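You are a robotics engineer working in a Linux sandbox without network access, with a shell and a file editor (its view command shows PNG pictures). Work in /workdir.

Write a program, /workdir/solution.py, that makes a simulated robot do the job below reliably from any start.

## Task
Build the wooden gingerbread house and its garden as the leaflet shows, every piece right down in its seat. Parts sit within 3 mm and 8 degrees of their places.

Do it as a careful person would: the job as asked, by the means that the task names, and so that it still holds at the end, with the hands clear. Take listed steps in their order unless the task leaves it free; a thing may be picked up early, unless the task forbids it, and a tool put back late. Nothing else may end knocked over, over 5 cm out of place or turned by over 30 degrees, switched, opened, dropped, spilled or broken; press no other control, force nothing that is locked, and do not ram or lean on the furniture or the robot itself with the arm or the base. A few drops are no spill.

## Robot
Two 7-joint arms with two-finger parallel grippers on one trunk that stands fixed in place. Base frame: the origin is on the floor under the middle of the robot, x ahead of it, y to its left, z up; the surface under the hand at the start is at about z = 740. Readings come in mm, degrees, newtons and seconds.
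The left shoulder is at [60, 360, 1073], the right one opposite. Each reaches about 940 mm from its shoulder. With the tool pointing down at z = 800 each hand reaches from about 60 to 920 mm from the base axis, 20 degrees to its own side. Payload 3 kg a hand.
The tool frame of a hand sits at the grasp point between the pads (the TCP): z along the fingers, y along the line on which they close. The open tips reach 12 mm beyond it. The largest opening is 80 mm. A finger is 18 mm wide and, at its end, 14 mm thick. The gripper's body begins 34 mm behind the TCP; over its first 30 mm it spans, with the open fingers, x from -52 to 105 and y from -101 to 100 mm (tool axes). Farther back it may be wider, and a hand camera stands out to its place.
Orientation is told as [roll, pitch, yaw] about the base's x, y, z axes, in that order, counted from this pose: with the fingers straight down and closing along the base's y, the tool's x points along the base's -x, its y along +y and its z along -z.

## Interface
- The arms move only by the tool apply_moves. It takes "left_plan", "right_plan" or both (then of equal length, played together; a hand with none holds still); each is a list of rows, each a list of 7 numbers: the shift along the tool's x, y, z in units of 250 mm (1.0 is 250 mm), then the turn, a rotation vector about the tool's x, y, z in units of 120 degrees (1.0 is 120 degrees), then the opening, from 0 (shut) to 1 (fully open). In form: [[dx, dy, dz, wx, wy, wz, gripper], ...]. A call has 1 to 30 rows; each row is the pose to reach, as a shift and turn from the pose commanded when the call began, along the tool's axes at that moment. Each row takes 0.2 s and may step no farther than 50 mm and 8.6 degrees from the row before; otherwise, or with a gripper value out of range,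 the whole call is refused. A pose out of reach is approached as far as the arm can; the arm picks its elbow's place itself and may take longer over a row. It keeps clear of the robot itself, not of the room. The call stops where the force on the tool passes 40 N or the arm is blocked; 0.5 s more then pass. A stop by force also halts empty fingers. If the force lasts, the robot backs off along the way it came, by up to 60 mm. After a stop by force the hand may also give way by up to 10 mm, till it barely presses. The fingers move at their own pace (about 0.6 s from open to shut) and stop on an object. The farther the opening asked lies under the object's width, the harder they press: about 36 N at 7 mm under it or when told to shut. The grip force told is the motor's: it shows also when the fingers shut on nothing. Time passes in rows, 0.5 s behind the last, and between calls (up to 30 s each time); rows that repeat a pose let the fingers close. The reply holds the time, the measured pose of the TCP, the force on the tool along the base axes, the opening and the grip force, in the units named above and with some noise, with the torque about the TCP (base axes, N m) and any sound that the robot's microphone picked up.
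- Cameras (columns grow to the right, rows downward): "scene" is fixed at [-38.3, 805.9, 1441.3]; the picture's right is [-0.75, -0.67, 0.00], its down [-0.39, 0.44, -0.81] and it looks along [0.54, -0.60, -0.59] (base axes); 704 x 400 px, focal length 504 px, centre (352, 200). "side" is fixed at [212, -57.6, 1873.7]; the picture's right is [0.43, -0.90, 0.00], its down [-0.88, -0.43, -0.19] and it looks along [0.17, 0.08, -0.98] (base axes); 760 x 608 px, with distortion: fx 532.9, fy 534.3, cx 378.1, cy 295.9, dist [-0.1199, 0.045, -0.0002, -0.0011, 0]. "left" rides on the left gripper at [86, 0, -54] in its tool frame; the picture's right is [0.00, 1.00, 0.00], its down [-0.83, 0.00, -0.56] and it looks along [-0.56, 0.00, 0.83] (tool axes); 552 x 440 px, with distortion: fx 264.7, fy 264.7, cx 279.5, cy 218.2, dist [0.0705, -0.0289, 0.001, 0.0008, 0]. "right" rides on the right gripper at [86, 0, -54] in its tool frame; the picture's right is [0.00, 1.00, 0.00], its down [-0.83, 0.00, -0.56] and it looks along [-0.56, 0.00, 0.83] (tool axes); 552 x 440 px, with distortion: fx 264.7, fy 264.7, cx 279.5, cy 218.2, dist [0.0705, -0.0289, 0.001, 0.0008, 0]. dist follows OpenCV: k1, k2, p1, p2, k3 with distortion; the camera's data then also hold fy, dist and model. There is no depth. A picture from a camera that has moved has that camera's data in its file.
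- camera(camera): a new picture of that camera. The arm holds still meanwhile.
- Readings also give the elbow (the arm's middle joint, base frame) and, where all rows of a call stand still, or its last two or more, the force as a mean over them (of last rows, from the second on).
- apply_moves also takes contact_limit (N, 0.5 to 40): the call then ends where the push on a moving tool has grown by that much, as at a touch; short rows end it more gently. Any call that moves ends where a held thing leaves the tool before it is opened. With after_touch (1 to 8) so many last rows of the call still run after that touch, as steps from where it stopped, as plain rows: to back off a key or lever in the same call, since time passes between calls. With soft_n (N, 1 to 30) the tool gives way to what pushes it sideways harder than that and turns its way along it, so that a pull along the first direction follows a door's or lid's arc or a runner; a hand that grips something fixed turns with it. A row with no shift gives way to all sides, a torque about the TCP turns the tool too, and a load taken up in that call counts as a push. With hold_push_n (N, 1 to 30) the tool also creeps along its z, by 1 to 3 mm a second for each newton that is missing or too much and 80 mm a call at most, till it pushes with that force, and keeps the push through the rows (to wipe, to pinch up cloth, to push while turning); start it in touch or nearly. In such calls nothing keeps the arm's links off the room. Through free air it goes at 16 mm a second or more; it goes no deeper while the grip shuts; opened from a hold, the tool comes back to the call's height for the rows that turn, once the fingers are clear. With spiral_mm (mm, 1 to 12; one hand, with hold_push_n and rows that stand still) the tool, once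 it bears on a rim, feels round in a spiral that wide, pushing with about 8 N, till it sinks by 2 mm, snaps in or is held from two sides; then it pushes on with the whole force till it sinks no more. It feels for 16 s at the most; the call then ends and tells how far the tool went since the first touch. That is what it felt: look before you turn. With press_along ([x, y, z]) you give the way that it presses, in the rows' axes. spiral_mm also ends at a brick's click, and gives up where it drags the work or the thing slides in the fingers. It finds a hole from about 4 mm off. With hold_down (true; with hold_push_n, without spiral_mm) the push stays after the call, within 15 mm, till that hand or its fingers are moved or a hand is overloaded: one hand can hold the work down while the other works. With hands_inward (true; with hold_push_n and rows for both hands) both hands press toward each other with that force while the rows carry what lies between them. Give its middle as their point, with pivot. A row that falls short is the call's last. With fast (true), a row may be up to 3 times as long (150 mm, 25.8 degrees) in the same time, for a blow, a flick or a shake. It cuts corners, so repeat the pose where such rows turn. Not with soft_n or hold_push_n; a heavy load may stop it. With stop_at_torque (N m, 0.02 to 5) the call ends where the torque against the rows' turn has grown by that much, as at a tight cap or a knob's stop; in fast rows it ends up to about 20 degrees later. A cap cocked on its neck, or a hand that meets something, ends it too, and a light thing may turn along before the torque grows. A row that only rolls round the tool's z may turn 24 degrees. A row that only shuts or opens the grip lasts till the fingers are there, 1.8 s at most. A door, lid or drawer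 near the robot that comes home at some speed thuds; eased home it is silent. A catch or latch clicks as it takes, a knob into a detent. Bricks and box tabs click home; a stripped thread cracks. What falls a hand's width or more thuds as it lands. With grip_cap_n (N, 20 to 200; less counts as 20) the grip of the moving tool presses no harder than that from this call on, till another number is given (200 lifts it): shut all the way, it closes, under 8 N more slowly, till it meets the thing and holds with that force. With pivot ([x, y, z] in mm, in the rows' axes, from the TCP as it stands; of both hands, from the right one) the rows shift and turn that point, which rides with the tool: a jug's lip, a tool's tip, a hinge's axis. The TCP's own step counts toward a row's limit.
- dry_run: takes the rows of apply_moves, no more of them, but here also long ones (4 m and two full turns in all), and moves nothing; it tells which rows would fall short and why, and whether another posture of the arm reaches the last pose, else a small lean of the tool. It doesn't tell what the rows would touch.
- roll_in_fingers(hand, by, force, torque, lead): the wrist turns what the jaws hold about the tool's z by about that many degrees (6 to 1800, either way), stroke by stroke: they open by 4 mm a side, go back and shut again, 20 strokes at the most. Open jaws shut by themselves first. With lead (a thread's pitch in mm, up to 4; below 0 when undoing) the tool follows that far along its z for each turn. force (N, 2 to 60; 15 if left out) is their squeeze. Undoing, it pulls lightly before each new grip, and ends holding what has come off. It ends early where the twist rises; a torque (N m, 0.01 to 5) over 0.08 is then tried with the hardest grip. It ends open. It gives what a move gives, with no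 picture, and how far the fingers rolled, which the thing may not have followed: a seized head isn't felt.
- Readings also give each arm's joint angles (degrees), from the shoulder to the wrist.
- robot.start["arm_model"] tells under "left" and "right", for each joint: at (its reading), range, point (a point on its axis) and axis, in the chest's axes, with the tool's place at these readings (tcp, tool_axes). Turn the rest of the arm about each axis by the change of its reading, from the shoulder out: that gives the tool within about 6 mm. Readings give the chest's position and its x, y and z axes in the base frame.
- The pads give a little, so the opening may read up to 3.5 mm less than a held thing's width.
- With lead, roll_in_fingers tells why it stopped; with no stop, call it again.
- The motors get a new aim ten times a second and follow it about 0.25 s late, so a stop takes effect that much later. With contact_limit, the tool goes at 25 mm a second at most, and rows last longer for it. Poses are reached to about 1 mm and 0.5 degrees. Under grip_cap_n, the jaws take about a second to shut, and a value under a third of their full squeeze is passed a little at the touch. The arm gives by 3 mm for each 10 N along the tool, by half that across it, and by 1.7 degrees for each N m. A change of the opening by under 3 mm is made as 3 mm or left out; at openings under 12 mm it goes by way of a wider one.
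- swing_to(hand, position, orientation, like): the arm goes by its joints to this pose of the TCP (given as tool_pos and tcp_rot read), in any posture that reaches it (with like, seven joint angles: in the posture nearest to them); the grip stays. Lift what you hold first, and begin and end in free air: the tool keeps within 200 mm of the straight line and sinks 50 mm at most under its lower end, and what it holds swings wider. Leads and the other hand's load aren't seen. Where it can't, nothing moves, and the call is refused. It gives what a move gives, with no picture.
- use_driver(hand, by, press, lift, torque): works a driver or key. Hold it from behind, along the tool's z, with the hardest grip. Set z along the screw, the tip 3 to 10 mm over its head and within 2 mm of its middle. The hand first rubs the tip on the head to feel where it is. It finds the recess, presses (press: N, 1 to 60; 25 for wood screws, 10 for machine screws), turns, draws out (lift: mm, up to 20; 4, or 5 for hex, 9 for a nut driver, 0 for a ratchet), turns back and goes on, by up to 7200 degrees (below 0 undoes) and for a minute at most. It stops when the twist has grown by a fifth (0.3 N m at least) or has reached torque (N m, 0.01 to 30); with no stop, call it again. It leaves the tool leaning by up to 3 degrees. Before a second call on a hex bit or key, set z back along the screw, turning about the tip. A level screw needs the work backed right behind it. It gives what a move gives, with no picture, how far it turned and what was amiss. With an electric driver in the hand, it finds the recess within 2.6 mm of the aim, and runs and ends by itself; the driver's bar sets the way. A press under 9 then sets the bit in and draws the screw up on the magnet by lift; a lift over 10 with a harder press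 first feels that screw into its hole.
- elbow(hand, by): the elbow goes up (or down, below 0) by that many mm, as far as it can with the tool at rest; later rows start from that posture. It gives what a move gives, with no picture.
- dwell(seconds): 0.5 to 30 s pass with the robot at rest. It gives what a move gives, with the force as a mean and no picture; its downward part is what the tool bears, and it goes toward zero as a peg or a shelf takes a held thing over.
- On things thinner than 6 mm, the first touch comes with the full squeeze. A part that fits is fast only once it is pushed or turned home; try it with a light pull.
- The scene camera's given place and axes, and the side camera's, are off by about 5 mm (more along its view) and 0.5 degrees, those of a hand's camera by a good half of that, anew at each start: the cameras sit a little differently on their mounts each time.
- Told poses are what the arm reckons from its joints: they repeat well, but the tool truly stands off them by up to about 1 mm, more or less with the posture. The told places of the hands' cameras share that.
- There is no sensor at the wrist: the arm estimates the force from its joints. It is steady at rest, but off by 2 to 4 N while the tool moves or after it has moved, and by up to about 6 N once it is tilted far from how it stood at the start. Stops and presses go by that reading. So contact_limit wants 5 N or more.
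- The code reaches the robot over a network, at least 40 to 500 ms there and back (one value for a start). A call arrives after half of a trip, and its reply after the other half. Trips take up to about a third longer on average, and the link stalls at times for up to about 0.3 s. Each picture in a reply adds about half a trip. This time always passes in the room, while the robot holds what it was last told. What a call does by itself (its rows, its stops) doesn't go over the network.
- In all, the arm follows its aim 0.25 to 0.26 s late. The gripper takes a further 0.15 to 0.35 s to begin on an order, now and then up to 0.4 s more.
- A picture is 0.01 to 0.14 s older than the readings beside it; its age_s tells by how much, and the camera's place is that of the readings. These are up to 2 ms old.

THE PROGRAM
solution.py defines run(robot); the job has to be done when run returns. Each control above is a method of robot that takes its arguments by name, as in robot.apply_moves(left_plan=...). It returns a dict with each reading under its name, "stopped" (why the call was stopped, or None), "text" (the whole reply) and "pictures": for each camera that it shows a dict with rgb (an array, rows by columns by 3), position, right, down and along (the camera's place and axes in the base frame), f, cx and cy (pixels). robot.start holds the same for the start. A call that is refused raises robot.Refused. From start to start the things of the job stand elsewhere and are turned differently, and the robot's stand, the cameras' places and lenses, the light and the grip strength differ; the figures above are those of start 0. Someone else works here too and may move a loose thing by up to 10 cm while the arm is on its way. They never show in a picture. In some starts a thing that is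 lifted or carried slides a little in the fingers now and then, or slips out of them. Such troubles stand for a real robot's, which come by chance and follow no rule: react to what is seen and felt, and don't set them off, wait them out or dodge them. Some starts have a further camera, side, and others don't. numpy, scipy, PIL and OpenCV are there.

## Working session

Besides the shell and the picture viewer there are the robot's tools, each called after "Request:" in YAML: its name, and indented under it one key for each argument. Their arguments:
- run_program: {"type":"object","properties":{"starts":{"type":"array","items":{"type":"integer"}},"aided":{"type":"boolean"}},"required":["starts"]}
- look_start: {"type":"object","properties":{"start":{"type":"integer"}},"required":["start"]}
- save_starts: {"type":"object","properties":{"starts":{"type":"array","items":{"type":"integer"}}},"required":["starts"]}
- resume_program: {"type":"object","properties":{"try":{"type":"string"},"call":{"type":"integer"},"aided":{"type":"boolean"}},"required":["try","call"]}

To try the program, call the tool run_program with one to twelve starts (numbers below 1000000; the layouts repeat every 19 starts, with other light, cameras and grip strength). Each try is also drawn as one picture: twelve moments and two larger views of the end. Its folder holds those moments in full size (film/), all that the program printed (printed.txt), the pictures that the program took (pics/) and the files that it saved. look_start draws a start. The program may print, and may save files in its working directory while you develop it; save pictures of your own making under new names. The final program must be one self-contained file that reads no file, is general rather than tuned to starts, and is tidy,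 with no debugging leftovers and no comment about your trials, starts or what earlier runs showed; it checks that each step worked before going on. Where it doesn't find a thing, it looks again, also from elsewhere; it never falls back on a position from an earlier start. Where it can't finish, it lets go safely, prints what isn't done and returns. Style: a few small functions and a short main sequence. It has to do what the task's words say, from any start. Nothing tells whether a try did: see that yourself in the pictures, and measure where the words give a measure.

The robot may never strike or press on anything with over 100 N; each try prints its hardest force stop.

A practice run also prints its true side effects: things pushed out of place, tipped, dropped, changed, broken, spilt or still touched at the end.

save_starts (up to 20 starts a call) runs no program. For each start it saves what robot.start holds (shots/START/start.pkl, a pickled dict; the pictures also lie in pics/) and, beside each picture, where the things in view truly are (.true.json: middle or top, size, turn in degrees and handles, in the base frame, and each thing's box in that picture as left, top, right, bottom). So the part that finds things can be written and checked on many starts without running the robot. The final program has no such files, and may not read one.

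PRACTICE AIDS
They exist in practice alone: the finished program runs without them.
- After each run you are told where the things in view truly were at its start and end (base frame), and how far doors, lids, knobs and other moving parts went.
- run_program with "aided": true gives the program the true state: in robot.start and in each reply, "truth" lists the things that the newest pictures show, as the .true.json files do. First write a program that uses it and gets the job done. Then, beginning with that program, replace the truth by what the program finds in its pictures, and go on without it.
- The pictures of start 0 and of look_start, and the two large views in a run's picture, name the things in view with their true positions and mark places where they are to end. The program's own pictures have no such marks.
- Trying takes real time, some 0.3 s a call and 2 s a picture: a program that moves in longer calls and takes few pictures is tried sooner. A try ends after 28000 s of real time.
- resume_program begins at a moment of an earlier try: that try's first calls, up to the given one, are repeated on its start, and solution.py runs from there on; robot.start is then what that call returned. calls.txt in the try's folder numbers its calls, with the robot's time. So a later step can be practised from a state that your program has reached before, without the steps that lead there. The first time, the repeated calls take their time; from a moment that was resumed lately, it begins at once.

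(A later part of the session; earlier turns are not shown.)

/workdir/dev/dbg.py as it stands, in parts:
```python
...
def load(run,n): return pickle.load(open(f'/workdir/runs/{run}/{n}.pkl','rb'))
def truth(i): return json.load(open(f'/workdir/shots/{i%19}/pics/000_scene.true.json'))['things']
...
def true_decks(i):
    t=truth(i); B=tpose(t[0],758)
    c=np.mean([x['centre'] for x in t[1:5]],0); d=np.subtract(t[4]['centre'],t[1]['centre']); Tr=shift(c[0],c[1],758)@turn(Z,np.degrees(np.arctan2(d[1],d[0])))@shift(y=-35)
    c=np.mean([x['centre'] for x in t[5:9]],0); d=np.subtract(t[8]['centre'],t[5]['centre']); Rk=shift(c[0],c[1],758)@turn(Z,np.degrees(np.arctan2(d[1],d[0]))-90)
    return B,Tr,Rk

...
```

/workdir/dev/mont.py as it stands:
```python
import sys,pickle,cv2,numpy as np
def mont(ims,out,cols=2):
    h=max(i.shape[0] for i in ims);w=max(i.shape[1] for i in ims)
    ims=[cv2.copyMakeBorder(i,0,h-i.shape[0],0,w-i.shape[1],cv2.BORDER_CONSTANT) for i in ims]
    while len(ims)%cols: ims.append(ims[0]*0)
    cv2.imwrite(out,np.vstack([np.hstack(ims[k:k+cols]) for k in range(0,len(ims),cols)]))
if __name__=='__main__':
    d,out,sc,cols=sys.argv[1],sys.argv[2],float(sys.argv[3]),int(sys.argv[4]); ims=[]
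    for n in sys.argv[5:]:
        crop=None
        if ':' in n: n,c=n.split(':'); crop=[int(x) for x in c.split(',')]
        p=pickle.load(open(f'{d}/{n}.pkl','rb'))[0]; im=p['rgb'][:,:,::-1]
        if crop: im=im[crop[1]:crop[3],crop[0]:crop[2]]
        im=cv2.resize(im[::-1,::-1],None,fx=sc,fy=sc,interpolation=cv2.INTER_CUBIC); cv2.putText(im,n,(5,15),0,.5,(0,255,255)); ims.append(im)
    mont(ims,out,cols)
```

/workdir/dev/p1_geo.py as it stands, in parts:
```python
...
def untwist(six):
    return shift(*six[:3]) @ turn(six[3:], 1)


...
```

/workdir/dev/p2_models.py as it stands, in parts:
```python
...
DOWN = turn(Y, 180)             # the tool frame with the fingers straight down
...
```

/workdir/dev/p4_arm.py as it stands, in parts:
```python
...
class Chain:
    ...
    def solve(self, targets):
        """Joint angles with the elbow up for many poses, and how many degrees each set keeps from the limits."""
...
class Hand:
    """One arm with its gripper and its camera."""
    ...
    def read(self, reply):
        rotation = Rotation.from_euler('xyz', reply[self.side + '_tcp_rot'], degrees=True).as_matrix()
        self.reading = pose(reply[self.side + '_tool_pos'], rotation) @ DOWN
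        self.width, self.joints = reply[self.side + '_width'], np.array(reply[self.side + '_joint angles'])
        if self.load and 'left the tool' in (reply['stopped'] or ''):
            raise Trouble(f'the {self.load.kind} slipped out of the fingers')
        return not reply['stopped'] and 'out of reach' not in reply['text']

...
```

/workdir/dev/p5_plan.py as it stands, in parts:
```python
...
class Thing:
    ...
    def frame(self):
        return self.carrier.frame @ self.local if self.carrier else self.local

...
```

```bash
cd /workdir/runs; cut -c1-230 007_start0/log.txt; cat /tmp/o1
```

```text
36s c22 p10 search tray [(array([ 512., -215.,  789.]), 1.0, 0.67, 0.71), (array([ 513., -214.,  788.]), 1.0, 0.58, 0.61), (array([ 515., -215.,  789.]), 1.0, 0.47, 0.4), (array([ 582., -215.,  789.]), 1.0, 0.46, 0.25)]  #1
36s c22 p10 search rack [(array([607., 345., 806.]), 1.0, 0.73, 0.68), (array([607., 345., 806.]), 1.0, 0.72, 0.68), (array([608., 345., 806.]), 1.0, 0.68, 0.65), (array([608., 345., 806.]), 1.0, 0.63, 0.62)]  #2
36s c22 p10 search board [(array([540.,  79., 749.]), 1.0, 0.79, 1.57), (array([540.,  79., 748.]), 1.0, 0.8, 1.6), (array([540.,  79., 748.]), 1.0, 0.79, 1.58), (array([540.,  79., 749.]), 1.0, 0.52, 0.93)]  #3
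36s c22 p10 search leaflet [(array([855.,  60., 869.]), 1.0, 0.5, 0.64), (array([856.,  37., 869.]), 1.0, 0.56, 0.68), (array([954.,  89., 868.]), 1.0, 0.5, 0.67), (array([954.,  89., 868.]), 1.0, 0.52, 0.68)]  #4
108s c48 p22 mount left [ 1.74  2.65 -0.1   0.36 -0.11 -0.21] [0.   0.   0.23] [-0.14  0.18] 
108s c48 p22 mount right [ 3.04  0.07 -5.09  0.11  0.07 -0.26] [ 1.74  0.48 -0.96] [-0.19  0.21] 
108s c48 p22 follow tray [-0.54  1.96 -0.3  -0.11  0.09  0.12] 0.79  #5
108s c48 p22 follow rack [ 0.25 -0.17  0.14 -0.09 -0.08  0.23] 0.81  #6
108s c48 p22 follow board [ 0.03 -0.04 -0.03  0.03  0.01 -0.04] 0.96  #7
108s c48 p22 search roof [(array([403., 339., 756.]), 1.0, 0.84, 1.07), (array([403., 339., 756.]), 1.0, 0.84, 1.05), (array([403., 339., 756.]), 1.0, 0.84, 1.05), (array([576., 557., 756.]), 1.0, 0.9, 1.05)]  #8
108s c48 p22 search roof [(array([576., 556., 756.]), 1.0, 0.9, 1.04), (array([576., 557., 756.]), 1.0, 0.89, 1.02), (array([577., 557., 756.]), 1.0, 0.9, 1.01), (array([577., 557., 756.]), 1.0, 0.84, 0.97)]  #9
108s c48 p22 search beam [(array([363., 146., 753.]), 1.0, 0.92, 1.69), (array([363., 146., 753.]), 1.0, 0.92, 1.68), (array([363., 146., 753.]), 1.0, 0.92, 1.69), (array([363., 146., 753.]), -1.0, 0.62, 0.93)]  #10
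108s c48 p22 search chimney [(array([ 357., -199.,  764.]), 1.0, 0.79, 0.76), (array([ 357., -199.,  764.]), 1.0, 0.79, 0.76), (array([ 357., -199.,  764.]), 1.0, 0.8, 0.77), (array([ 357., -199.,  764.]), 1.0, 0.8, 0.78)]  #11
108s c48 p22 search gumdrop [(array([ 488., -396.,  756.]), 1.0, 0.75, 0.8), (array([ 488., -396.,  756.]), 1.0, 0.75, 0.79), (array([ 468., -355.,  756.]), 1.0, 0.73, 0.77), (array([ 468., -355.,  757.]), 1.0, 0.72, 0.75)]  #12
108s c48 p22 search gumdrop [(array([ 468., -355.,  756.]), 1.0, 0.73, 0.78), (array([ 468., -355.,  756.]), 1.0, 0.73, 0.77), (array([ 468., -355.,  757.]), 1.0, 0.73, 0.74), (array([ 468., -355.,  756.]), 1.0, 0.73, 0.75)]  #13
108s c48 p22 search gumdrop [(array([ 680., -123.,  756.]), 1.0, 0.72, 0.74), (array([ 680., -123.,  756.]), 1.0, 0.71, 0.73), (array([ 680., -123.,  756.]), 1.0, 0.72, 0.72), (array([ 680., -123.,  756.]), 1.0, 0.72, 0.72)]  #14
108s c48 p22 search gumdrop [(array([ 696., -228.,  756.]), 1.0, 0.75, 0.74), (array([ 696., -228.,  756.]), 1.0, 0.74, 0.73), (array([ 696., -228.,  756.]), 1.0, 0.74, 0.72), (array([ 696., -228.,  756.]), 1.0, 0.74, 0.72)]  #15
108s c49 p22 LEG post left 0.0 [ 0.  0. 59.  0. -0.  0.] True 
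143s c51 p23 follow tray [ 0.16 -0.56  0.15  0.   -0.    0.09] 0.86  #16
143s c51 p23 refit post [ 0.36 -0.01 -0.05 -0.   -0.22 -0.07] 0.88  #17
144s c53 p24 follow tray [-0.    0.05 -0.04  0.01 -0.01 -0.02] 0.85  #18
144s c53 p24 refit post [-0.11  0.05 -0.14  0.06  0.18 -0.08] 0.89  #19
153s c60 p24 gripped post 19.8 [-0.64  0.11 -0.09 -0.05 -0.09 -0.15] 
159s c64 p25 load post [ 0.1  -0.13 -0.03 -0.19  0.23 -0.09] 0.76 [-0.33 -0.15  0.22 -0.2   0.51 -0.11] 0.77  #20
159s c64 p25 follow board [-0.03  0.07  0.1   0.    0.07  0.04] 0.87  #21
161s c66 p26 load post [-0.06 -0.01  0.02  0.06  0.12 -0.05] 0.77 [-0.16 -0.02  0.07  0.06  0.21 -0.04] 0.78  #22
161s c66 p26 follow board [ 0.23 -0.86  0.26 -0.09 -0.1  -0.21] 0.94  #23
167s c71 p26 poised post [-0.24 -0.17 15.45 -0.13 -0.06 -0.2 ] 
171s c73 p26 pushed post True [-0.12  0.32 -0.45 -0.13  0.14 -0.1 ] 
175s c77 p27 follow board [ 0.02  0.62 -0.36  0.01  0.1   0.19] 0.91  #24
175s c77 p27 refit post [ 0.21  0.16 -0.74  0.   -0.01 -0.47] 0.84  #25
175s c77 p27 left post 0.84 [ 0.21  0.16 -0.74  0.   -0.01 -0.47] 
175s c78 p27 LEG post left 0.0 [ 0.  0. 59.  0. -0.  0.] True 
181s c80 p28 follow tray [-0.12  0.08  0.05 -0.02  0.01  0.  ] 0.84  #26
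181s c80 p28 refit post [ 0.36 -0.04  0.08 -0.03 -0.31 -0.23] 0.87  #27
182s c82 p29 follow tray [ 0.19 -0.08 -0.01  0.02 -0.05  0.02] 0.84  #28
182s c82 p29 refit post [ 0.19 -0.01  0.15 -0.02 -0.26 -0.01] 0.88  #29
188s c86 p29 gripped post 19.8 [-0.08  0.32 -0.21  0.26 -0.06  0.13] 
194s c90 p30 load post [-0.04 -0.14 -0.12 -0.08  0.27 -0.21] 0.75 [-0.67 -0.16  0.02 -0.1   1.01 -0.21] 0.76  #30
194s c90 p30 follow board [-0.44 -0.16  0.19  0.06 -0.02  0.02] 0.96  #31
196s c92 p31 load post [-0.32 -0.02 -0.02  0.09  0.47 -0.07] 0.72 [-1.03 -0.04  0.35  0.08  0.92 -0.12] 0.73  #32
196s c92 p31 follow board [ 0.19 -0.14 -0.11  0.02 -0.01 -0.01] 0.95  #33
200s c95 p31 poised post [ 0.12  0.21 15.81 -0.08  0.17 -0.01] 
204s c97 p31 pushed post True [-0.16  0.23 -0.59 -0.08  0.17 -0.01] 
208s c101 p32 follow board [-0.13  0.02  0.51 -0.02  0.03  0.01] 0.89  #34
208s c101 p32 refit post [ 0.46  0.18 -0.68 -0.12 -0.02  0.08] 0.77  #35
208s c101 p32 left post 0.77 [ 0.46  0.18 -0.68 -0.12 -0.02  0.08] 
208s c102 p32 LEG post left 0.0 [ 0.  0. 59.  0. -0.  0.] True 
213s c104 p33 follow tray [-0.2  -0.16  0.06  0.01 -0.03  0.02] 0.86  #36
213s c104 p33 refit post [ 0.27 -0.05 -0.   -0.04 -0.16 -0.23] 0.87  #37
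215s c106 p34 follow tray [ 0.12 -0.06  0.    0.02 -0.03 -0.02] 0.83  #38
215s c106 p34 refit post [ 0.17 -0.01  0.07 -0.02 -0.22  0.05] 0.85  #39
224s c113 p34 gripped post 19.8 [-0.44  0.33  0.61 -0.15  0.3  -0.01] 
231s c117 p35 load post [-0.35 -0.14  0.23  0.17  0.39 -0.1 ] 0.75 [-1.37 -0.16  0.71  0.22  1.04 -0.24] 0.74  #40
231s c117 p35 follow board [ 0.1   0.58 -0.38 -0.08 -0.06 -0.02] 0.88  #41
234s c119 p36 load post [-0.26 -0.01  0.08  0.14  0.22 -0.12] 0.74 [-0.83 -0.03  0.35  0.15  0.61 -0.12] 0.75  #42
234s c119 p36 follow board [ 0.37  0.22 -0.04  0.03 -0.02  0.01] 0.88  #43
238s c122 p36 poised post [-0.01 -0.2  15.31  0.15 -0.    0.1 ] 
242s c124 p36   stop apply_moves stopped in row 7 (left hand): the force on the tool changed by as much as was asked; the commanded pose now lies on the row's line [0.3, -1.9, 0.3] 
242s c124 p36 pushed post True [-0.01 -0.09 -0.19  0.15 -0.    0.1 ] 
246s c128 p37 follow board [ 0.13  0.01 -0.07 -0.12  0.1  -0.04] 0.88  #44
246s c128 p37 refit post [ 0.58 -0.37 -1.04  0.11  0.2  -0.03] 0.8  #45
246s c128 p37 left post 0.8 [ 0.58 -0.37 -1.04  0.11  0.2  -0.03] 
246s c129 p37 LEG post right 0.0 [ 0.  0. 59.  0. -0.  0.] True 
256s c132 p38 follow tray [ 0.1   0.67 -0.3  -0.07  0.05 -0.09] 0.81  #46
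256s c132 p38 refit post [ 0.21  0.06  0.03  0.04 -0.25  0.04] 0.84  #47
258s c134 p39 follow tray [-0.03  0.05  0.07  0.01 -0.02 -0.03] 0.79  #48
258s c134 p39 refit post [-0.02 -0.05  0.18 -0.04 -0.03 -0.16] 0.83  #49
266s c139 p39 gripped post 19.8 [-0.26 -0.   -0.75 -0.27  0.18 -0.36] 
272s c143 p40 load post [-0.22  0.06  0.03 -0.08  0.24  0.07] 0.71 [-1.44  0.04  0.61 -0.11  1.02  0.09] 0.7  #50
272s c143 p40 follow board [-0.24 -0.23  0.25 -0.03 -0.21 -0.07] 0.82  #51
274s c145 p41 load post [-0.18  0.02 -0.1  -0.09  0.31  0.01] 0.71 [-0.51  0.02  0.08 -0.1   0.54 -0.01] 0.71  #52
274s c145 p41 follow board [-0.54  0.45 -0.02  0.12  0.09  0.02] 0.83  #53
278s c148 p41 poised post [ 0.1   0.25 15.37 -0.21 -0.12  0.09] 
282s c150 p41   stop apply_moves stopped in row 7 (right hand): the force on the tool changed by as much as was asked; the commanded pose now lies on the row's lin [-0.1, -2.3, -0.3] 
282s c150 p41 pushed post True [ 0.42  0.23 -1.13 -0.21 -0.02  0.09] 
287s c154 p42 follow board [ 0.03 -0.29  0.41 -0.15 -0.04 -0.  ] 0.83  #54
287s c154 p42 refit post [ 0.34  0.2  -1.19  0.26  0.04 -0.11] 0.76  #55
287s c154 p42 left post 0.76 [ 0.34  0.2  -1.19  0.26  0.04 -0.11] 
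287s c155 p42 LEG wall left 6.3 [-26.   0.  81.   0. -35.   0.] True 
300s c159 p43 follow rack [ 0.4  -0.1  -0.26 -0.22  0.16  0.  ] 0.83  #56
300s c159 p43 refit wall [ 0.36 -0.13 -0.04 -0.09 -0.2  -0.07] 0.84  #57
301s c161 p44 follow rack [ 0.06 -0.04  0.15 -0.07  0.06  0.01] 0.8  #58
301s c161 p44 refit wall [ 0.22  0.12 -0.16  0.11 -0.17 -0.06] 0.84  #59
306s c164 p44 gripped wall 5.5 [ 0.22  0.04 -0.04 -0.09  0.11  0.09] 
314s c168 p45 load wall [ 0.05 -0.11  0.09  0.11 -0.05 -0.16] 0.79 [ 0.37 -0.1   0.11  0.08  0.62 -0.14] 0.82  #60
314s c168 p45 follow board [-0.67 -0.22 -0.45  0.5   0.07  0.08] 0.89  #61
316s c170 p46 load wall [ 0.12 -0.   -0.03 -0.    0.12  0.  ] 0.81 [ 0.25 -0.    0.05 -0.04  0.73  0.03] 0.85  #62
316s c170 p46 follow board [-0.    0.12  0.03  0.03  0.    0.03] 0.9  #63
321s c175 p46 poised wall [-0.45  0.62 73.69  0.15  0.18 -0.12] 
328s c178 p46 pushed wall True [-0.08  0.61 -0.29  0.15 -0.32 -0.02] 
333s c182 p47 follow board [ 0.26 -0.11 -0.02 -0.07 -0.04 -0.09] 0.83  #64
333s c182 p47 refit wall [ 0.25 -0.02 -0.5  -0.23 -0.15  0.07] 0.82  #65
333s c182 p47 left wall 0.82 [ 0.25 -0.02 -0.5  -0.23 -0.15  0.07] 
333s c183 p47   stop dry_run left hand would fall short: row 4, 5, 6, 7, 8, 9, 10, 11, 12, 13, 14 (row 4: joint 2, 7 at its end (1 is at the shoulder); short b None 
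333s c184 p47 LEG wall left 6.2 [-26.   0.  81.   0. -35.   0.] True 
340s c186 p48 follow rack [ 0.02 -0.27  0.27  0.   -0.17 -0.16] 0.82  #66
340s c186 p48 refit wall [-0.01 -0.03 -0.02 -0.08  0.07  0.03] 0.85  #67
341s c188 p49 follow rack [ 0.05 -0.02  0.07 -0.03  0.08  0.08] 0.77  #68
341s c188 p49 refit wall [ 0.46  0.02 -0.16  0.02 -0.27 -0.15] 0.85  #69
346s c191 p49 gripped wall 5.5 [-0.06  0.19  0.06  0.36  0.31 -0.07] 
350s c194 p49   stop apply_moves stopped in row 1 (left hand): the held thing left the tool; the commanded pose is now the measured one [2.5, 1.2, -4.6] 
350s c194 p49 TROUBLE the wall slipped out of the fingers 
375s c206 p54 search wall [(array([618., 358., 761.]), -0.0, 0.29, 0.24), (array([618., 358., 761.]), -0.0, 0.29, 0.24), (array([664., 353., 761.]), 0.0, 0.23, 0.16), (array([615., 358., 761.]), 0.0, 0.27, 0.22)]  #70
413s c227 p64 search wall [(array([613., 363., 761.]), -0.0, 0.29, 0.23), (array([613., 363., 761.]), 0.0, 0.29, 0.24), (array([617., 359., 761.]), -0.0, 0.44, 0.37), (array([617., 360., 762.]), -0.0, 0.49, 0.38)]  #71
413s c227 p64 TROUBLE no grip brings the wall to its place 
413s c227 p64 TROUBLE no grip brings the wall to its place 
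413s c227 p64 TROUBLE no grip brings the wall to its place 
413s c227 p64 TROUBLE no grip brings the wall to its place 
413s c227 p64 TROUBLE no grip brings the wall to its place 
413s c227 p64 TROUBLE no grip brings the wall to its place 
413s c227 p64 TROUBLE no grip brings the wall to its place 
413s c227 p64 TROUBLE no grip brings the wall to its place 
413s c227 p64 TROUBLE no grip brings the wall to its place 
413s c227 p64 TROUBLE no grip brings the wall to its place 
413s c227 p64 TROUBLE no grip brings the wall to its place 
430s c228 p64 END cpu 233.72 wall 585.27 
2 po:l0/0 po:r0/0 po:r0/0 po:r0/0 wa:l6/-35 wa:r6/35 ga:l0/0 ga:l0/0 be:r0/0 ro:r4/15 ro:l4/-15 ch:l0/0 lo:r1/-20 lo:r0/10 gu:r23/5>l15/-55(71s) gu:FAIL(56s) gu:r3/5(15s) gu:r3/5(16s) fe:r4/30 fe:r5/-35 174
3 po:r0/0 po:r0/0 po:r0/0 po:r0/0 wa:l9/-35 wa:l6/-35 ga:l0/0 ga:l0/0 be:l0/0 ro:r4/-15 ro:l4/-15 ch:FAIL(8s) lo:r1/-20 lo:r0/10 gu:r20/5>l12/40(87s) gu:r23/5>r15/-55(54s) gu:r2/10(8s) gu:r3/5(8s) fe:FAIL fe:r5/-40 189
4 po:l0/0 po:r0/0 po:r0/0 po:r0/0 wa:l16/35>l0/0 wa:l10/35 ga:l0/0 ga:l0/0 be:r0/0 ro:r4/15 ro:l4/-15 ch:r0/0 lo:r3/0 lo:r0/10 gu:r22/5>l15/-55(55s) gu:r14/40(6s) gu:r2/10(6s) gu:r2/10(6s) fe:r3/-30 fe:l7/-20 88
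5 po:r0/0 po:l0/0 po:l0/0 po:l0/0 wa:l6/-35 wa:l6/-35 ga:l0/0 ga:l0/0 be:r0/0 ro:l5/30 ro:l4/15 ch:r0/-10 lo:r0/10 lo:l0/10 gu:l12/-55(6s) gu:l12/-55(6s) gu:r2/10(5s) gu:r2/10(6s) fe:l3/-30 fe:l3/-30 38
6 po:r0/0 po:r0/0 po:r0/0 po:r0/0 wa:l6/35 wa:l6/-35 ga:l0/0 ga:l0/0 be:l0/0 ro:r4/-15 ro:l4/-15 ch:FAIL lo:r1/-20 lo:r0/10 gu:r12/-55(7s) gu:r12/-55(7s) gu:r4/5(6s) gu:r5/5(7s) fe:r10/-40 fe:r4/-35 43
```

View /workdir/runs/007_start0/film.png

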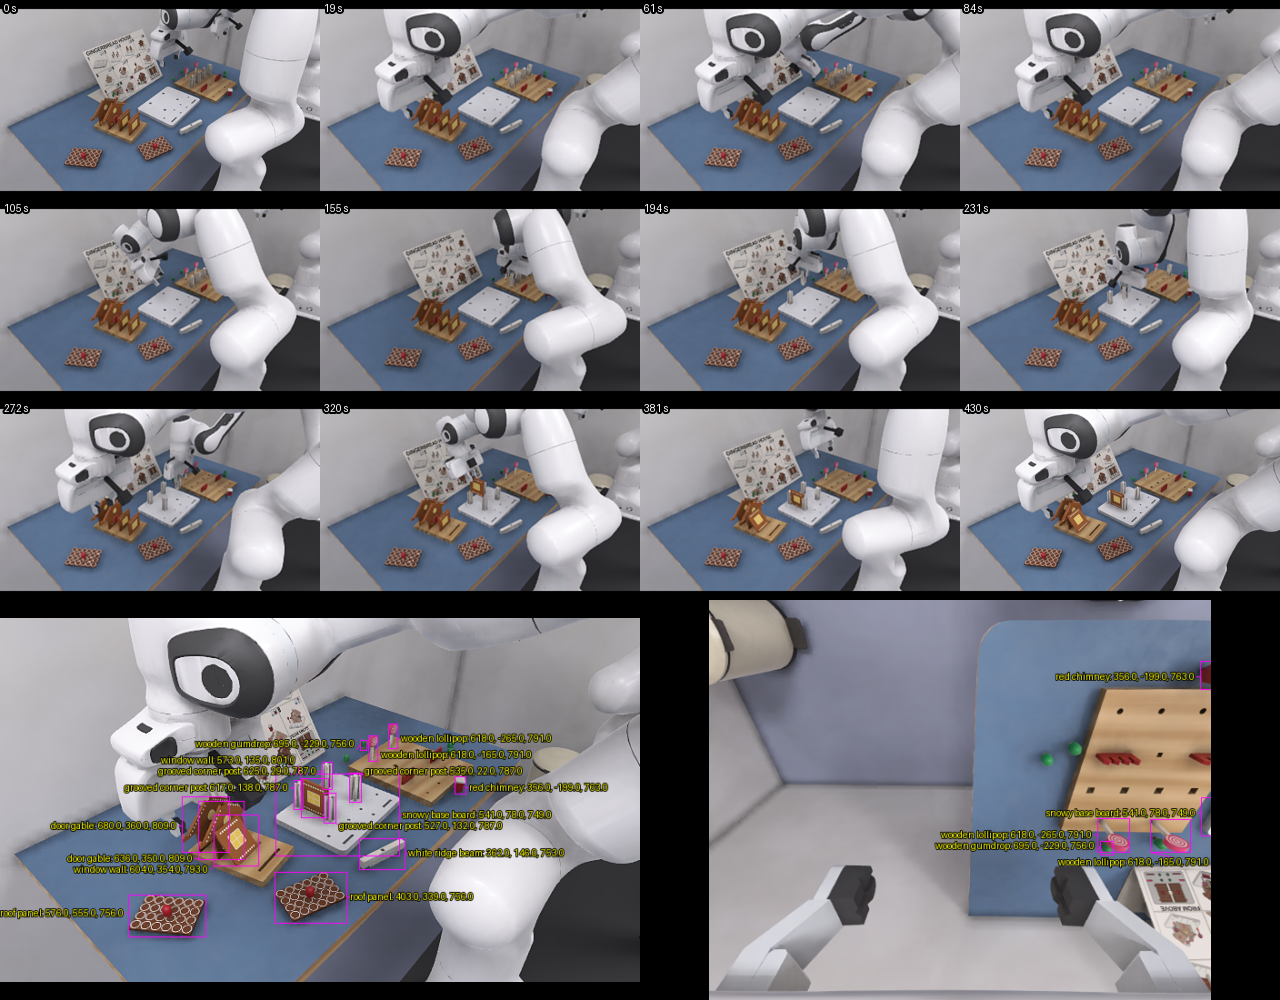

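```bash
cd /workdir/dev; cat >> dbg.py <<'E'
def replies(run):
    out=[]
    with open(f'/workdir/runs/{run}/replies.pkl','rb') as f:
        while True:
            try: out.append(pickle.load(f))
            except EOFError: return out
def show_calls(run,a,b):
    for n,(name,k,r) in enumerate(replies(run),1):
        if a<=n<=b:
            s=[x[:-5] for x in k if x.endswith('_plan')] or [k.get('camera',k.get('hand','left'))]; s=s[0]
            rows=k.get(s+'_plan',[])
            print(n,name,s,len(rows),{x:y for x,y in k.items() if not x.endswith('_plan')},'t',r.get('t'),r.get(s+'_tool_pos'),r.get(s+'_tcp_rot'),'F',r.get(s+'_ft_force'),'w',r.get(s+'_width'),r.get(s+'_grip_force'),(r.get('stopped') or '')[:70])
E
python -c "
from dbg import *
show_calls('007_start0',186,198)
r=replies('007_start0'); print(r[193][2]['text']); print(r[182][2]['text'])
"; grep -v "follow\|refit\|search" ../runs/007_start1/log.txt | cut -c1-200 | tail -32; cat ../runs/007_start0/calls.txt | sed -n 186,198p | cut -c1-200
```

```text
186 camera left 0 {'camera': 'left'} t None None None F None w None None 
187 apply_moves left 3 {} t 341.2 [577.5, 362.3, 862.5] [-0.1, -35.1, -76.7] F [-1.6, 0.2, -2.4] w 18.5 0.1 
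188 camera left 0 {'camera': 'left'} t None None None F None w None None 
189 apply_moves left 6 {'contact_limit': 12} t 343.7 [577.3, 362.2, 829.7] [-0.5, -35.3, -76.8] F [0.4, 1.1, -3.5] w 18.5 0.1 
190 apply_moves left 2 {'contact_limit': 12} t 344.8 [577.3, 362.2, 826.2] [-0.5, -35.2, -76.9] F [1.0, -0.1, -2.1] w 18.5 0.1 
191 apply_moves left 2 {} t 346.3 [577.5, 362.3, 826.4] [-0.7, -34.8, -76.7] F [0.7, -0.1, -2.1] w 5.5 36.1 
192 apply_moves left 5 {'contact_limit': 20} t 348.0 [576.6, 362.7, 846.0] [-0.8, -34.8, -76.7] F [0.7, -1.7, -5.1] w 5.5 36.2 
193 apply_moves left 3 {} t 349.3 [576.8, 362.8, 865.8] [-0.8, -34.8, -76.7] F [1.8, -0.4, -5.5] w 0.0 0.1 
194 apply_moves left 20 {} t 350.2 [576.8, 363.0, 869.0] [-0.8, -34.8, -76.7] F [2.5, 1.2, -4.6] w 0.0 24.1 stopped in row 1 (left hand): the held thing left the tool; the comman
195 apply_moves left 2 {} t 351.7 [576.8, 362.9, 868.9] [-0.8, -34.8, -76.7] F [2.4, 1.3, -4.8] w 16.1 0.0 
196 apply_moves left 6 {'contact_limit': 20} t 354.8 [576.3, 362.6, 929.1] [-0.8, -34.8, -76.7] F [1.2, 0.6, -3.9] w 16.1 0.1 
197 apply_moves left 15 {} t 359.4 [587.2, 312.9, 949.8] [0.3, 29.7, -79.9] F [-1.2, -2.6, 1.6] w 80.1 0.0 
198 camera left 0 {'camera': 'left'} t None None None F None w None None 
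t: 350.2
left_tool_pos: [576.8, 363.0, 869.0]
left_tcp_rot: [-0.8, -34.8, -76.7]
left_ft_force: [2.5, 1.2, -4.6]
left_wrist_torque: [-0.47, 0.29, -0.21]
left_width: 0.0
left_grip_force: 24.1
left_joint angles: [1.7, 16.5, -9.6, 131.5, 57.6, 46.0, -130.9]
left_elbow: [228.1, 368.9, 1353.0]
right_tool_pos: [398.6, -540.6, 1080.6]
right_tcp_rot: [-0.3, 0.3, 0.2]
right_ft_force: [1.1, 0.0, -0.4]
right_wrist_torque: [0.06, 0.02, -0.05]
right_width: 31.7
right_grip_force: 0.1
right_joint angles: [-28.3, -29.4, 0.4, 146.4, -0.3, 63.1, -28.1]
right_elbow: [-13.0, -320.1, 1389.0]
left joints allow a turn about the tool's z of: [80.0, -250.0]
chest position: [0.2, -0.1, 1073.0]
chest axes: [[1.0, 0.0, 0.0001], [0.0, 1.0, 0.0], [-0.0001, 0.0, 1.0]]
stopped in row 1 (left hand): the held thing left the tool; the commanded pose is now the measured one
left hand would fall short: row 4, 5, 6, 7, 8, 9, 10, 11, 12, 13, 14 (row 4: joint 2, 7 at its end (1 is at the shoulder); short by 12.0 mm and 60.0 degrees; another posture of the arm reaches the last pose)
318s c216 p44 TROUBLE no grip brings the wall to its place 
318s c217 p44   stop dry_run left hand would fall short: row 5, 6, 7, 8, 9, 10, 11, 12 (row 5: joint 7 at its end (1 is at the shoulder); short by 13.0 mm and  None 
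318s c218 p44   stop dry_run left hand would fall short: row 5, 6, 7, 8, 9, 10, 11, 12 (row 5: joint 7 at its end (1 is at the shoulder); short by 21.0 mm and  None 
318s c219 p44   stop dry_run left hand would fall short: row 5, 6, 7, 8, 9, 10, 11, 12, 13, 14 (row 5: joint 7 at its end (1 is at the shoulder); short by 13.0 None 
318s c220 p44   stop dry_run left hand would fall short: row 5, 6, 7, 8, 9, 10, 11, 12, 13, 14 (row 5: joint 7 at its end (1 is at the shoulder); short by 21.0 None 
318s c220 p44 TROUBLE no grip brings the wall to its place 
318s c221 p44   stop dry_run left hand would fall short: row 5, 6, 7, 8, 9, 10, 11, 12 (row 5: joint 7 at its end (1 is at the shoulder); short by 13.0 mm and  None 
318s c222 p44   stop dry_run left hand would fall short: row 5, 6, 7, 8, 9, 10, 11, 12 (row 5: joint 7 at its end (1 is at the shoulder); short by 21.0 mm and  None 
318s c223 p44   stop dry_run left hand would fall short: row 5, 6, 7, 8, 9, 10, 11, 12, 13, 14 (row 5: joint 7 at its end (1 is at the shoulder); short by 13.0 None 
318s c224 p44   stop dry_run left hand would fall short: row 5, 6, 7, 8, 9, 10, 11, 12, 13, 14 (row 5: joint 7 at its end (1 is at the shoulder); short by 21.0 None 
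318s c224 p44 TROUBLE no grip brings the wall to its place 
318s c225 p44   stop dry_run left hand would fall short: row 5, 6, 7, 8, 9, 10, 11, 12 (row 5: joint 7 at its end (1 is at the shoulder); short by 13.0 mm and  None 
318s c226 p44   stop dry_run left hand would fall short: row 5, 6, 7, 8, 9, 10, 11, 12 (row 5: joint 7 at its end (1 is at the shoulder); short by 21.0 mm and  None 
318s c227 p44   stop dry_run left hand would fall short: row 5, 6, 7, 8, 9, 10, 11, 12, 13, 14 (row 5: joint 7 at its end (1 is at the shoulder); short by 13.0 None 
318s c228 p44   stop dry_run left hand would fall short: row 5, 6, 7, 8, 9, 10, 11, 12, 13, 14 (row 5: joint 7 at its end (1 is at the shoulder); short by 21.0 None 
318s c228 p44 TROUBLE no grip brings the wall to its place 
318s c229 p44   stop dry_run left hand would fall short: row 5, 6, 7, 8, 9, 10, 11, 12 (row 5: joint 7 at its end (1 is at the shoulder); short by 13.0 mm and  None 
318s c230 p44   stop dry_run left hand would fall short: row 5, 6, 7, 8, 9, 10, 11, 12 (row 5: joint 7 at its end (1 is at the shoulder); short by 21.0 mm and  None 
318s c231 p44   stop dry_run left hand would fall short: row 5, 6, 7, 8, 9, 10, 11, 12, 13, 14 (row 5: joint 7 at its end (1 is at the shoulder); short by 13.0 None 
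318s c232 p44   stop dry_run left hand would fall short: row 5, 6, 7, 8, 9, 10, 11, 12, 13, 14 (row 5: joint 7 at its end (1 is at the shoulder); short by 21.0 None 
318s c232 p44 TROUBLE no grip brings the wall to its place 
318s c233 p44   stop dry_run left hand would fall short: row 5, 6, 7, 8, 9, 10, 11, 12 (row 5: joint 7 at its end (1 is at the shoulder); short by 13.0 mm and  None 
318s c234 p44   stop dry_run left hand would fall short: row 5, 6, 7, 8, 9, 10, 11, 12 (row 5: joint 7 at its end (1 is at the shoulder); short by 21.0 mm and  None 
318s c235 p44   stop dry_run left hand would fall short: row 5, 6, 7, 8, 9, 10, 11, 12, 13, 14 (row 5: joint 7 at its end (1 is at the shoulder); short by 13.0 None 
318s c236 p44   stop dry_run left hand would fall short: row 5, 6, 7, 8, 9, 10, 11, 12, 13, 14 (row 5: joint 7 at its end (1 is at the shoulder); short by 21.0 None 
318s c236 p44 TROUBLE no grip brings the wall to its place 
318s c237 p44   stop dry_run left hand would fall short: row 5, 6, 7, 8, 9, 10, 11, 12 (row 5: joint 7 at its end (1 is at the shoulder); short by 13.0 mm and  None 
318s c238 p44   stop dry_run left hand would fall short: row 5, 6, 7, 8, 9, 10, 11, 12 (row 5: joint 7 at its end (1 is at the shoulder); short by 21.0 mm and  None 
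318s c239 p44   stop dry_run left hand would fall short: row 5, 6, 7, 8, 9, 10, 11, 12, 13, 14 (row 5: joint 7 at its end (1 is at the shoulder); short by 13.0 None 
318s c240 p44   stop dry_run left hand would fall short: row 5, 6, 7, 8, 9, 10, 11, 12, 13, 14 (row 5: joint 7 at its end (1 is at the shoulder); short by 21.0 None 
318s c240 p44 TROUBLE no grip brings the wall to its place 
339s c241 p44 END cpu 170.17 wall 541.55 
186 339.7 s camera
187 341.2 s apply_moves
188 341.4 s camera
189 343.7 s apply_moves
190 344.8 s apply_moves
191 346.3 s apply_moves
192 348.0 s apply_moves
193 349.3 s apply_moves
194 350.2 s apply_moves
195 351.7 s apply_moves
196 354.8 s apply_moves
197 359.4 s apply_moves
198 359.6 s camera
```

```bash
cd /workdir/dev; cat > t15.py <<'E'
from dbg import *
R=replies('007_start1'); st=pickle.load(open('../runs/007_start1/start.pkl','rb'))
class Rb: start=st
h=Hand(Rb,'left'); print(h.chain.limits.T)
last=None
for n,(name,k,r) in enumerate(R,1):
    if name=='apply_moves': h.read(r)
    if name=='dry_run' and 'short' in r['text'] and n<205:
        print(n,r['text']); print(h.joints)
        P=np.array([h.frame@untwist(np.array(row[:6])*(250,250,250,120,120,120)) for row in k['left_plan']])
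        j,m=h.chain.solve(P)
        for p,a,b in zip(P,j,m): print('  ',p[:3,3].round(),Rotation.from_matrix((p@DOWN)[:3,:3]).as_euler('xyz',degrees=True).round(),a.round(),round(b))
E
python t15.py | head -70; cat /tmp/o1 | tail -9
```

```text
[[-164.  -99. -164.   30. -164.    0. -209.]
 [ 164.   99.  164.  174.  164.  179.  119.]]
69 right hand would fall short: row 10, 11, 12, 13, 14 (row 10: the arm would meet the other arm; short by 12.0 mm and 10.0 degrees; no clear posture reaches the last pose from here)
[  12.9   60.4   30.7   59.7  -29.    67.1 -137.2]
2 po:l0/0 po:r0/0 po:r0/0 po:r0/0 wa:l6/-35 wa:r6/35 ga:l0/0 ga:l0/0 be:r0/0 ro:r4/15 ro:l4/-15 ch:l0/0 lo:r1/-20 lo:r0/10 gu:r23/5>l15/-55(71s) gu:FAIL(56s) gu:r3/5(15s) gu:r3/5(16s) fe:r4/30 fe:r5/-35 174
3 po:r0/0 po:r0/0 po:r0/0 po:r0/0 wa:l9/-35 wa:l6/-35 ga:l0/0 ga:l0/0 be:l0/0 ro:r4/-15 ro:l4/-15 ch:FAIL(8s) lo:r1/-20 lo:r0/10 gu:r20/5>l12/40(87s) gu:r23/5>r15/-55(54s) gu:r2/10(8s) gu:r3/5(8s) fe:FAIL fe:r5/-40 189
4 po:l0/0 po:r0/0 po:r0/0 po:r0/0 wa:l16/35>l0/0 wa:l10/35 ga:l0/0 ga:l0/0 be:r0/0 ro:r4/15 ro:l4/-15 ch:r0/0 lo:r3/0 lo:r0/10 gu:r22/5>l15/-55(55s) gu:r14/40(6s) gu:r2/10(6s) gu:r2/10(6s) fe:r3/-30 fe:l7/-20 88
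5 po:r0/0 po:l0/0 po:l0/0 po:l0/0 wa:l6/-35 wa:l6/-35 ga:l0/0 ga:l0/0 be:r0/0 ro:l5/30 ro:l4/15 ch:r0/-10 lo:r0/10 lo:l0/10 gu:l12/-55(6s) gu:l12/-55(6s) gu:r2/10(5s) gu:r2/10(6s) fe:l3/-30 fe:l3/-30 38
6 po:r0/0 po:r0/0 po:r0/0 po:r0/0 wa:l6/35 wa:l6/-35 ga:l0/0 ga:l0/0 be:l0/0 ro:r4/-15 ro:l4/-15 ch:FAIL lo:r1/-20 lo:r0/10 gu:r12/-55(7s) gu:r12/-55(7s) gu:r4/5(6s) gu:r5/5(7s) fe:r10/-40 fe:r4/-35 43
7 po:r0/10 po:r0/0 po:r0/0 po:r0/0 wa:r7/35 wa:l7/-35 ga:l0/10 ga:l0/0 be:l0/0 ro:r4/-15 ro:l4/-15 ch:l0/0 lo:r1/-20 lo:r0/10 gu:FAIL(40s) gu:FAIL(35s) gu:r2/10(5s) gu:r2/10(6s) fe:r4/30 fe:r6/-40 101Traceback (most recent call last):
  File "/workdir/dev/t15.py", line 10, in <module>
    P=np.array([h.frame@untwist(np.array(row[:6])*(250,250,250,120,120,120)) for row in k['left_plan']])
                                                                                        ~^^^^^^^^^^^^^
KeyError: 'left_plan'
```

```bash
cd /workdir/dev; sed -i "s/and n<205:/and 195<n<215 and 'left_plan' in k:/" t15.py; python t15.py | head -70
```

```text
[[-164.  -99. -164.   30. -164.    0. -209.]
 [ 164.   99.  164.  174.  164.  179.  119.]]
196 left hand would fall short: row 5, 6, 7, 8, 9, 10, 11, 12, 13, 14 (row 5: joint 7 at its end (1 is at the shoulder); short by 13.0 mm and 73.0 degrees; another posture of the arm reaches the last pose)
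[ 3.5 37.7 20.7 90.1 29.2 44.9 90.8]
   [712.  93. 919.] [-12.  15.  50.] [14. 34.  6. 95. 21. 47. 56.] 47
   [698. 151. 900.] [-5.  0. 12.] [ 16.  32.   1. 101.   5.  46.  26.] 46
   [685. 211. 893.] [ 10.   2. -27.] [ 18.  29.  -3. 106. -12.  46.  -4.] 46
   [674. 270. 895.] [ 15.  18. -65.] [ 19.  26.  -7. 111. -29.  46. -33.] 46
   [661. 326. 905.] [  -0.   35. -107.] [ 19.  23. -10. 117. -45.  47. -63.] 47
   [661. 326. 825.] [  -0.   35. -107.] [ 24.  33. -15. 115. -45.  39. -58.] 39
   [661. 326. 905.] [  -0.   35. -107.] [ 19.  23. -10. 117. -45.  47. -63.] 47
   [682. 267. 912.] [   1.   36. -102.] [ 25.  28.  -9. 107. -40.  55. -59.] 55
   [688. 201. 917.] [  2.  36. -97.] [ 30.  33.  -8.  98. -35.  63. -55.] 63
   [680. 130. 919.] [  3.  36. -93.] [ 35.  38.  -7.  88. -31.  71. -51.] 58
   [657.  57. 919.] [  2.  36. -90.] [ 40.  43.  -6.  79. -26.  80. -47.] 49
   [620. -14. 918.] [ -0.  35. -89.] [ 45.  48.  -5.  70. -22.  88. -43.] 40
   [620. -14. 838.] [ -0.  35. -89.] [ 45.  54.  -6.  70. -21.  81. -41.] 40
   [620. -14. 918.] [ -0.  35. -89.] [ 45.  48.  -5.  70. -22.  88. -43.] 40
197 left hand would fall short: row 5, 6, 7, 8, 9, 10, 11, 12 (row 5: joint 7 at its end (1 is at the shoulder); short by 18.0 mm and 91.0 degrees; another posture of the arm reaches the last pose)
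[ 3.5 37.7 20.7 90.1 29.2 44.9 90.8]
   [733. 113. 937.] [-21.  26.  46.] [ 6. 36. 10. 91. 35. 52. 43.] 52
   [730. 182. 925.] [-31.   9.   9.] [ 1. 35.  9. 93. 33. 56. -0.] 56
   [719. 250. 916.] [-31.  -9. -26.] [ -4.  34.   8.  95.  32.  60. -44.] 60
   [701. 315. 909.] [-21. -26. -63.] [ -9.  33.   7.  97.  31.  65. -88.] 65
   [676. 376. 905.] [  -0.  -35. -107.] [ -15.   32.    6.   98.   30.   69. -132.] 67
   [676. 376. 825.] [  -0.  -35. -107.] [ -16.   40.    8.   98.   29.   62. -135.] 59
   [676. 376. 905.] [  -0.  -35. -107.] [ -15.   32.    6.   98.   30.   69. -132.] 67
   [684. 301. 907.] [   1.  -34. -104.] [  -9.   31.    7.  102.   34.   62. -126.] 62
   [682. 229. 910.] [   1.  -34. -101.] [  -4.   29.    9.  105.   37.   56. -120.] 56
   [669. 160. 913.] [  1. -34. -97.] [   2.   27.   10.  108.   41.   49. -114.] 49
   [648.  96. 916.] [  1. -35. -93.] [   8.   26.   11.  111.   45.   42. -109.] 42
   [619.  38. 918.] [ -0. -35. -89.] [  14.   24.   12.  114.   49.   36. -103.] 36
   [618.  38. 838.] [ -0. -35. -89.] [   8.   34.   20.  113.   49.   27. -108.] 27
   [619.  38. 918.] [ -0. -35. -89.] [  14.   24.   12.  114.   49.   36. -103.] 36
198 left hand would fall short: row 5, 6, 7, 8, 9, 10, 11, 12, 13, 14 (row 5: joint 7 at its end (1 is at the shoulder); short by 13.0 mm and 73.0 degrees; another posture of the arm reaches the last pose)
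[ 3.5 37.7 20.7 90.1 29.2 44.9 90.8]
   [712.  93. 919.] [-12.  15.  50.] [14. 34.  6. 95. 21. 47. 56.] 47
   [698. 151. 900.] [-5.  0. 12.] [ 16.  32.   1. 101.   5.  46.  26.] 46
   [685. 211. 893.] [ 10.   2. -27.] [ 18.  29.  -3. 106. -12.  46.  -4.] 46
   [674. 270. 895.] [ 15.  18. -65.] [ 19.  26.  -7. 111. -29.  46. -33.] 46
   [661. 326. 905.] [  -0.   35. -107.] [ 19.  23. -10. 117. -45.  47. -63.] 47
   [661. 326. 825.] [  -0.   35. -107.] [ 24.  33. -15. 115. -45.  39. -58.] 39
   [661. 326. 905.] [  -0.   35. -107.] [ 19.  23. -10. 117. -45.  47. -63.] 47
   [652. 329. 905.] [  -0.   35. -107.] [ 19.  21.  -9. 119. -46.  46. -62.] 46
   [643. 332. 905.] [  -0.   35. -107.] [ 18.  20.  -9. 121. -47.  46. -61.] 46
   [633. 335. 905.] [  -0.   35. -107.] [ 18.  19.  -9. 123. -48.  46. -60.] 46
   [623. 338. 905.] [  -0.   35. -107.] [ 17.  17.  -8. 125. -49.  45. -60.] 45
   [613. 340. 905.] [  -0.   35. -107.] [ 17.  16.  -8. 127. -50.  45. -59.] 45
   [613. 340. 825.] [  -0.   35. -107.] [ 23.  27. -15. 125. -52.  37. -52.] 37
   [613. 340. 905.] [  -0.   35. -107.] [ 17.  16.  -8. 127. -50.  45. -59.] 45
199 left hand would fall short: row 5, 6, 7, 8, 9, 10, 11, 12, 13, 14 (row 5: joint 7 at its end (1 is at the shoulder); short by 18.0 mm and 91.0 degrees; another posture of the arm reaches the last pose)
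[ 3.5 37.7 20.7 90.1 29.2 44.9 90.8]
   [733. 113. 937.] [-21.  26.  46.] [ 6. 36. 10. 91. 35. 52. 43.] 52
   [730. 182. 925.] [-31.   9.   9.] [ 1. 35.  9. 93. 33. 56. -0.] 56
   [719. 250. 916.] [-31.  -9. -26.] [ -4.  34.   8.  95.  32.  60. -44.] 60
   [701. 315. 909.] [-21. -26. -63.] [ -9.  33.   7.  97.  31.  65. -88.] 65
   [676. 376. 905.] [  -0.  -35. -107.] [ -15.   32.    6.   98.   30.   69. -132.] 67
   [676. 376. 825.] [  -0.  -35. -107.] [ -16.   40.    8.   98.   29.   62. -135.] 59
   [676. 376. 905.] [  -0.  -35. -107.] [ -15.   32.    6.   98.   30.   69. -132.] 67
   [667. 379. 905.] [  -0.  -35. -107.] [ -15.   31.    6.  101.   30.   69. -133.] 68
   [658. 382. 905.] [  -0.  -35. -107.] [ -16.   30.    6.  103.   30.   68. -133.] 68
   [648. 385. 905.] [  -0.  -35. -107.] [ -16.   28.    6.  105.   30.   68. -134.] 68
   [638. 387. 905.] [  -0.  -35. -107.] [ -16.   27.    6.  107.   31.   67. -135.] 67
   [628. 390. 905.] [  -0.  -35. -107.] [ -17.   26.    5.  109.   31.   67. -136.] 65
   [628. 390. 825.] [  -0.  -35. -107.] [ -18.   34.    8.  109.   31.   59. -139.] 59
   [628. 390. 905.] [  -0.  -35. -107.] [ -17.   26.    5.  109.   31.   67. -136.] 65
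201 left hand would fall short: row 5, 6, 7, 8, 9, 10, 11, 12 (row 5: joint 7 at its end (1 is at the shoulder); short by 13.0 mm and 75.0 degrees; another posture of the arm reaches the last pose)
[ 3.6 33.2 20.3 88.1 28.4 50.5 94.4]
   [715.  95. 966.] [-12.  15.  51.] [15. 31.  5. 93. 20. 51. 59.] 51
   [702. 154. 935.] [-4. -1. 14.] [16. 29.  1. 99.  4. 49. 29.] 49Traceback (most recent call last):
  File "/workdir/dev/t15.py", line 9, in <module>
    print(n,r['text']); print(h.joints)
    ~~~~~^^^^^^^^^^^^^
BrokenPipeError: [Errno 32] Broken pipe
```

```bash
cd /workdir/dev; cat /tmp/o1 | tail -9; python - <<'E'
from dbg import *
for i in range(19):
    t=truth(i); f=lambda j:f"({t[j]['centre'][0]:.0f},{t[j]['centre'][1]:.0f},{t[j]['yaw']:.0f}{'L' if t[j]['tilt']>45 else ''})"
    B,Tr,Rk=true_decks(i); g=lambda F:f"({F[0,3]:.0f},{F[1,3]:.0f},{np.degrees(np.arctan2(F[1,0],F[0,0])):.0f})"
    print(i,'B',g(B),'T',g(Tr),'R',g(Rk),'be',f(9),'ro',f(10),f(11),'ch',f(12),'gu',f(15))
E
```

```text
2 po:l0/0 po:r0/0 po:r0/0 po:r0/0 wa:l6/-35 wa:r6/35 ga:l0/0 ga:l0/0 be:r0/0 ro:r4/15 ro:l4/-15 ch:l0/0 lo:r1/-20 lo:r0/10 gu:r23/5>l15/-55(71s) gu:FAIL(56s) gu:r3/5(15s) gu:r3/5(16s) fe:r4/30 fe:r5/-35 174
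3 po:r0/0 po:r0/0 po:r0/0 po:r0/0 wa:l9/-35 wa:l6/-35 ga:l0/0 ga:l0/0 be:l0/0 ro:r4/-15 ro:l4/-15 ch:FAIL(8s) lo:r1/-20 lo:r0/10 gu:r20/5>l12/40(87s) gu:r23/5>r15/-55(54s) gu:r2/10(8s) gu:r3/5(8s) fe:FAIL fe:r5/-40 189
4 po:l0/0 po:r0/0 po:r0/0 po:r0/0 wa:l16/35>l0/0 wa:l10/35 ga:l0/0 ga:l0/0 be:r0/0 ro:r4/15 ro:l4/-15 ch:r0/0 lo:r3/0 lo:r0/10 gu:r22/5>l15/-55(55s) gu:r14/40(6s) gu:r2/10(6s) gu:r2/10(6s) fe:r3/-30 fe:l7/-20 88
5 po:r0/0 po:l0/0 po:l0/0 po:l0/0 wa:l6/-35 wa:l6/-35 ga:l0/0 ga:l0/0 be:r0/0 ro:l5/30 ro:l4/15 ch:r0/-10 lo:r0/10 lo:l0/10 gu:l12/-55(6s) gu:l12/-55(6s) gu:r2/10(5s) gu:r2/10(6s) fe:l3/-30 fe:l3/-30 38
6 po:r0/0 po:r0/0 po:r0/0 po:r0/0 wa:l6/35 wa:l6/-35 ga:l0/0 ga:l0/0 be:l0/0 ro:r4/-15 ro:l4/-15 ch:FAIL lo:r1/-20 lo:r0/10 gu:r12/-55(7s) gu:r12/-55(7s) gu:r4/5(6s) gu:r5/5(7s) fe:r10/-40 fe:r4/-35 43
7 po:r0/10 po:r0/0 po:r0/0 po:r0/0 wa:r7/35 wa:l7/-35 ga:l0/10 ga:l0/0 be:l0/0 ro:r4/-15 ro:l4/-15 ch:l0/0 lo:r1/-20 lo:r0/10 gu:FAIL(40s) gu:FAIL(35s) gu:r2/10(5s) gu:r2/10(6s) fe:r4/30 fe:r6/-40 101
0 B (541,78,-86) T (513,-215,-90) R (607,343,-77) be (362,146,-14) ro (403,339,-19) (576,555,-56) ch (356,-199,-59) gu (695,-229,-172)
1 B (673,49,-179) T (563,-275,-94) R (692,342,-107) be (471,16,-178) ro (469,281,-156) (486,442,160) ch (428,-23,139) gu (430,143,87)
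2 B (578,30,-90) T (565,-293,-90) R (651,310,-94) be (412,60,161) ro (419,251,-4) (473,426,14) ch (391,-356,-127) gu (559,-138,45)
3 B (628,-70,-90) T (628,-366,-90) R (671,243,-104) be (455,-23,158) ro (490,138,-2) (472,301,108) ch (747,-522,55L) gu (621,-229,-62)
4 B (643,85,-88) T (628,-199,-96) R (703,373,-87) be (477,116,-161) ro (485,338,-15) (508,482,70) ch (548,-375,111) gu (628,-401,-104)
5 B (525,136,12) T (445,-154,-88) R (563,398,-98) be (285,155,174) ro (313,303,0) (442,617,-39) ch (448,-367,35) gu (617,-79,-1)
6 B (535,-92,-88) T (513,-365,-90) R (588,179,-77) be (378,-166,-155) ro (376,140,-90) (518,386,-135) ch (706,-87,-50) gu (469,-526,8)
7 B (677,-24,-92) T (598,-359,-93) R (670,260,-93) be (428,-231,179) ro (473,228,-103) (553,420,144) ch (508,-8,-180) gu (856,-403,72)
8 B (601,30,-89) T (569,-313,-108) R (681,334,-94) be (409,37,-167) ro (466,261,153) (501,490,-127) ch (624,-503,-87L) gu (443,-105,-150)
9 B (610,69,-92) T (610,-205,-91) R (699,363,-87) be (439,129,-148) ro (506,310,-4) (557,532,-180) ch (488,-406,-24) gu (771,-25,19)
10 B (542,90,176) T (513,-215,-90) R (590,341,-126) be (349,59,173) ro (384,295,55) (423,554,-138) ch (513,-383,-149L) gu (340,161,15)
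11 B (627,135,175) T (577,-195,-86) R (636,424,-116) be (415,189,133) ro (431,355,-33) (459,615,-155) ch (381,-140,-57) gu (388,-251,176)
12 B (553,68,-90) T (579,-202,-91) R (645,326,-97) be (393,-159,17) ro (429,337,-61) (576,579,-52) ch (558,-400,7) gu (719,39,95)
13 B (694,40,-94) T (624,-306,-86) R (706,303,-96) be (474,43,156) ro (493,231,14) (524,465,-148) ch (806,-196,120) gu (436,-195,-146)
14 B (681,-79,0) T (663,-365,-90) R (724,178,-96) be (497,41,172) ro (535,192,7) (667,371,-147) ch (843,-145,89) gu (593,-539,-16)
15 B (619,53,-100) T (564,-271,-90) R (652,339,-122) be (439,108,-21) ro (448,293,-165) (434,449,1) ch (390,-235,-44) gu (395,-286,-2)
16 B (507,-19,-89) T (438,-358,-86) R (554,231,-88) be (366,-21,7) ro (364,195,-5) (340,339,9) ch (670,-343,52) gu (292,-159,4)
17 B (648,-4,174) T (629,-277,-83) R (719,290,-89) be (455,-50,22) ro (508,235,23) (598,427,104) ch (782,-158,66L) gu (449,-255,31)
18 B (665,94,-80) T (605,-219,-92) R (726,383,-85) be (490,-5,-10) ro (481,325,170) (506,478,179) ch (578,-456,-80) gu (426,174,-84)
```

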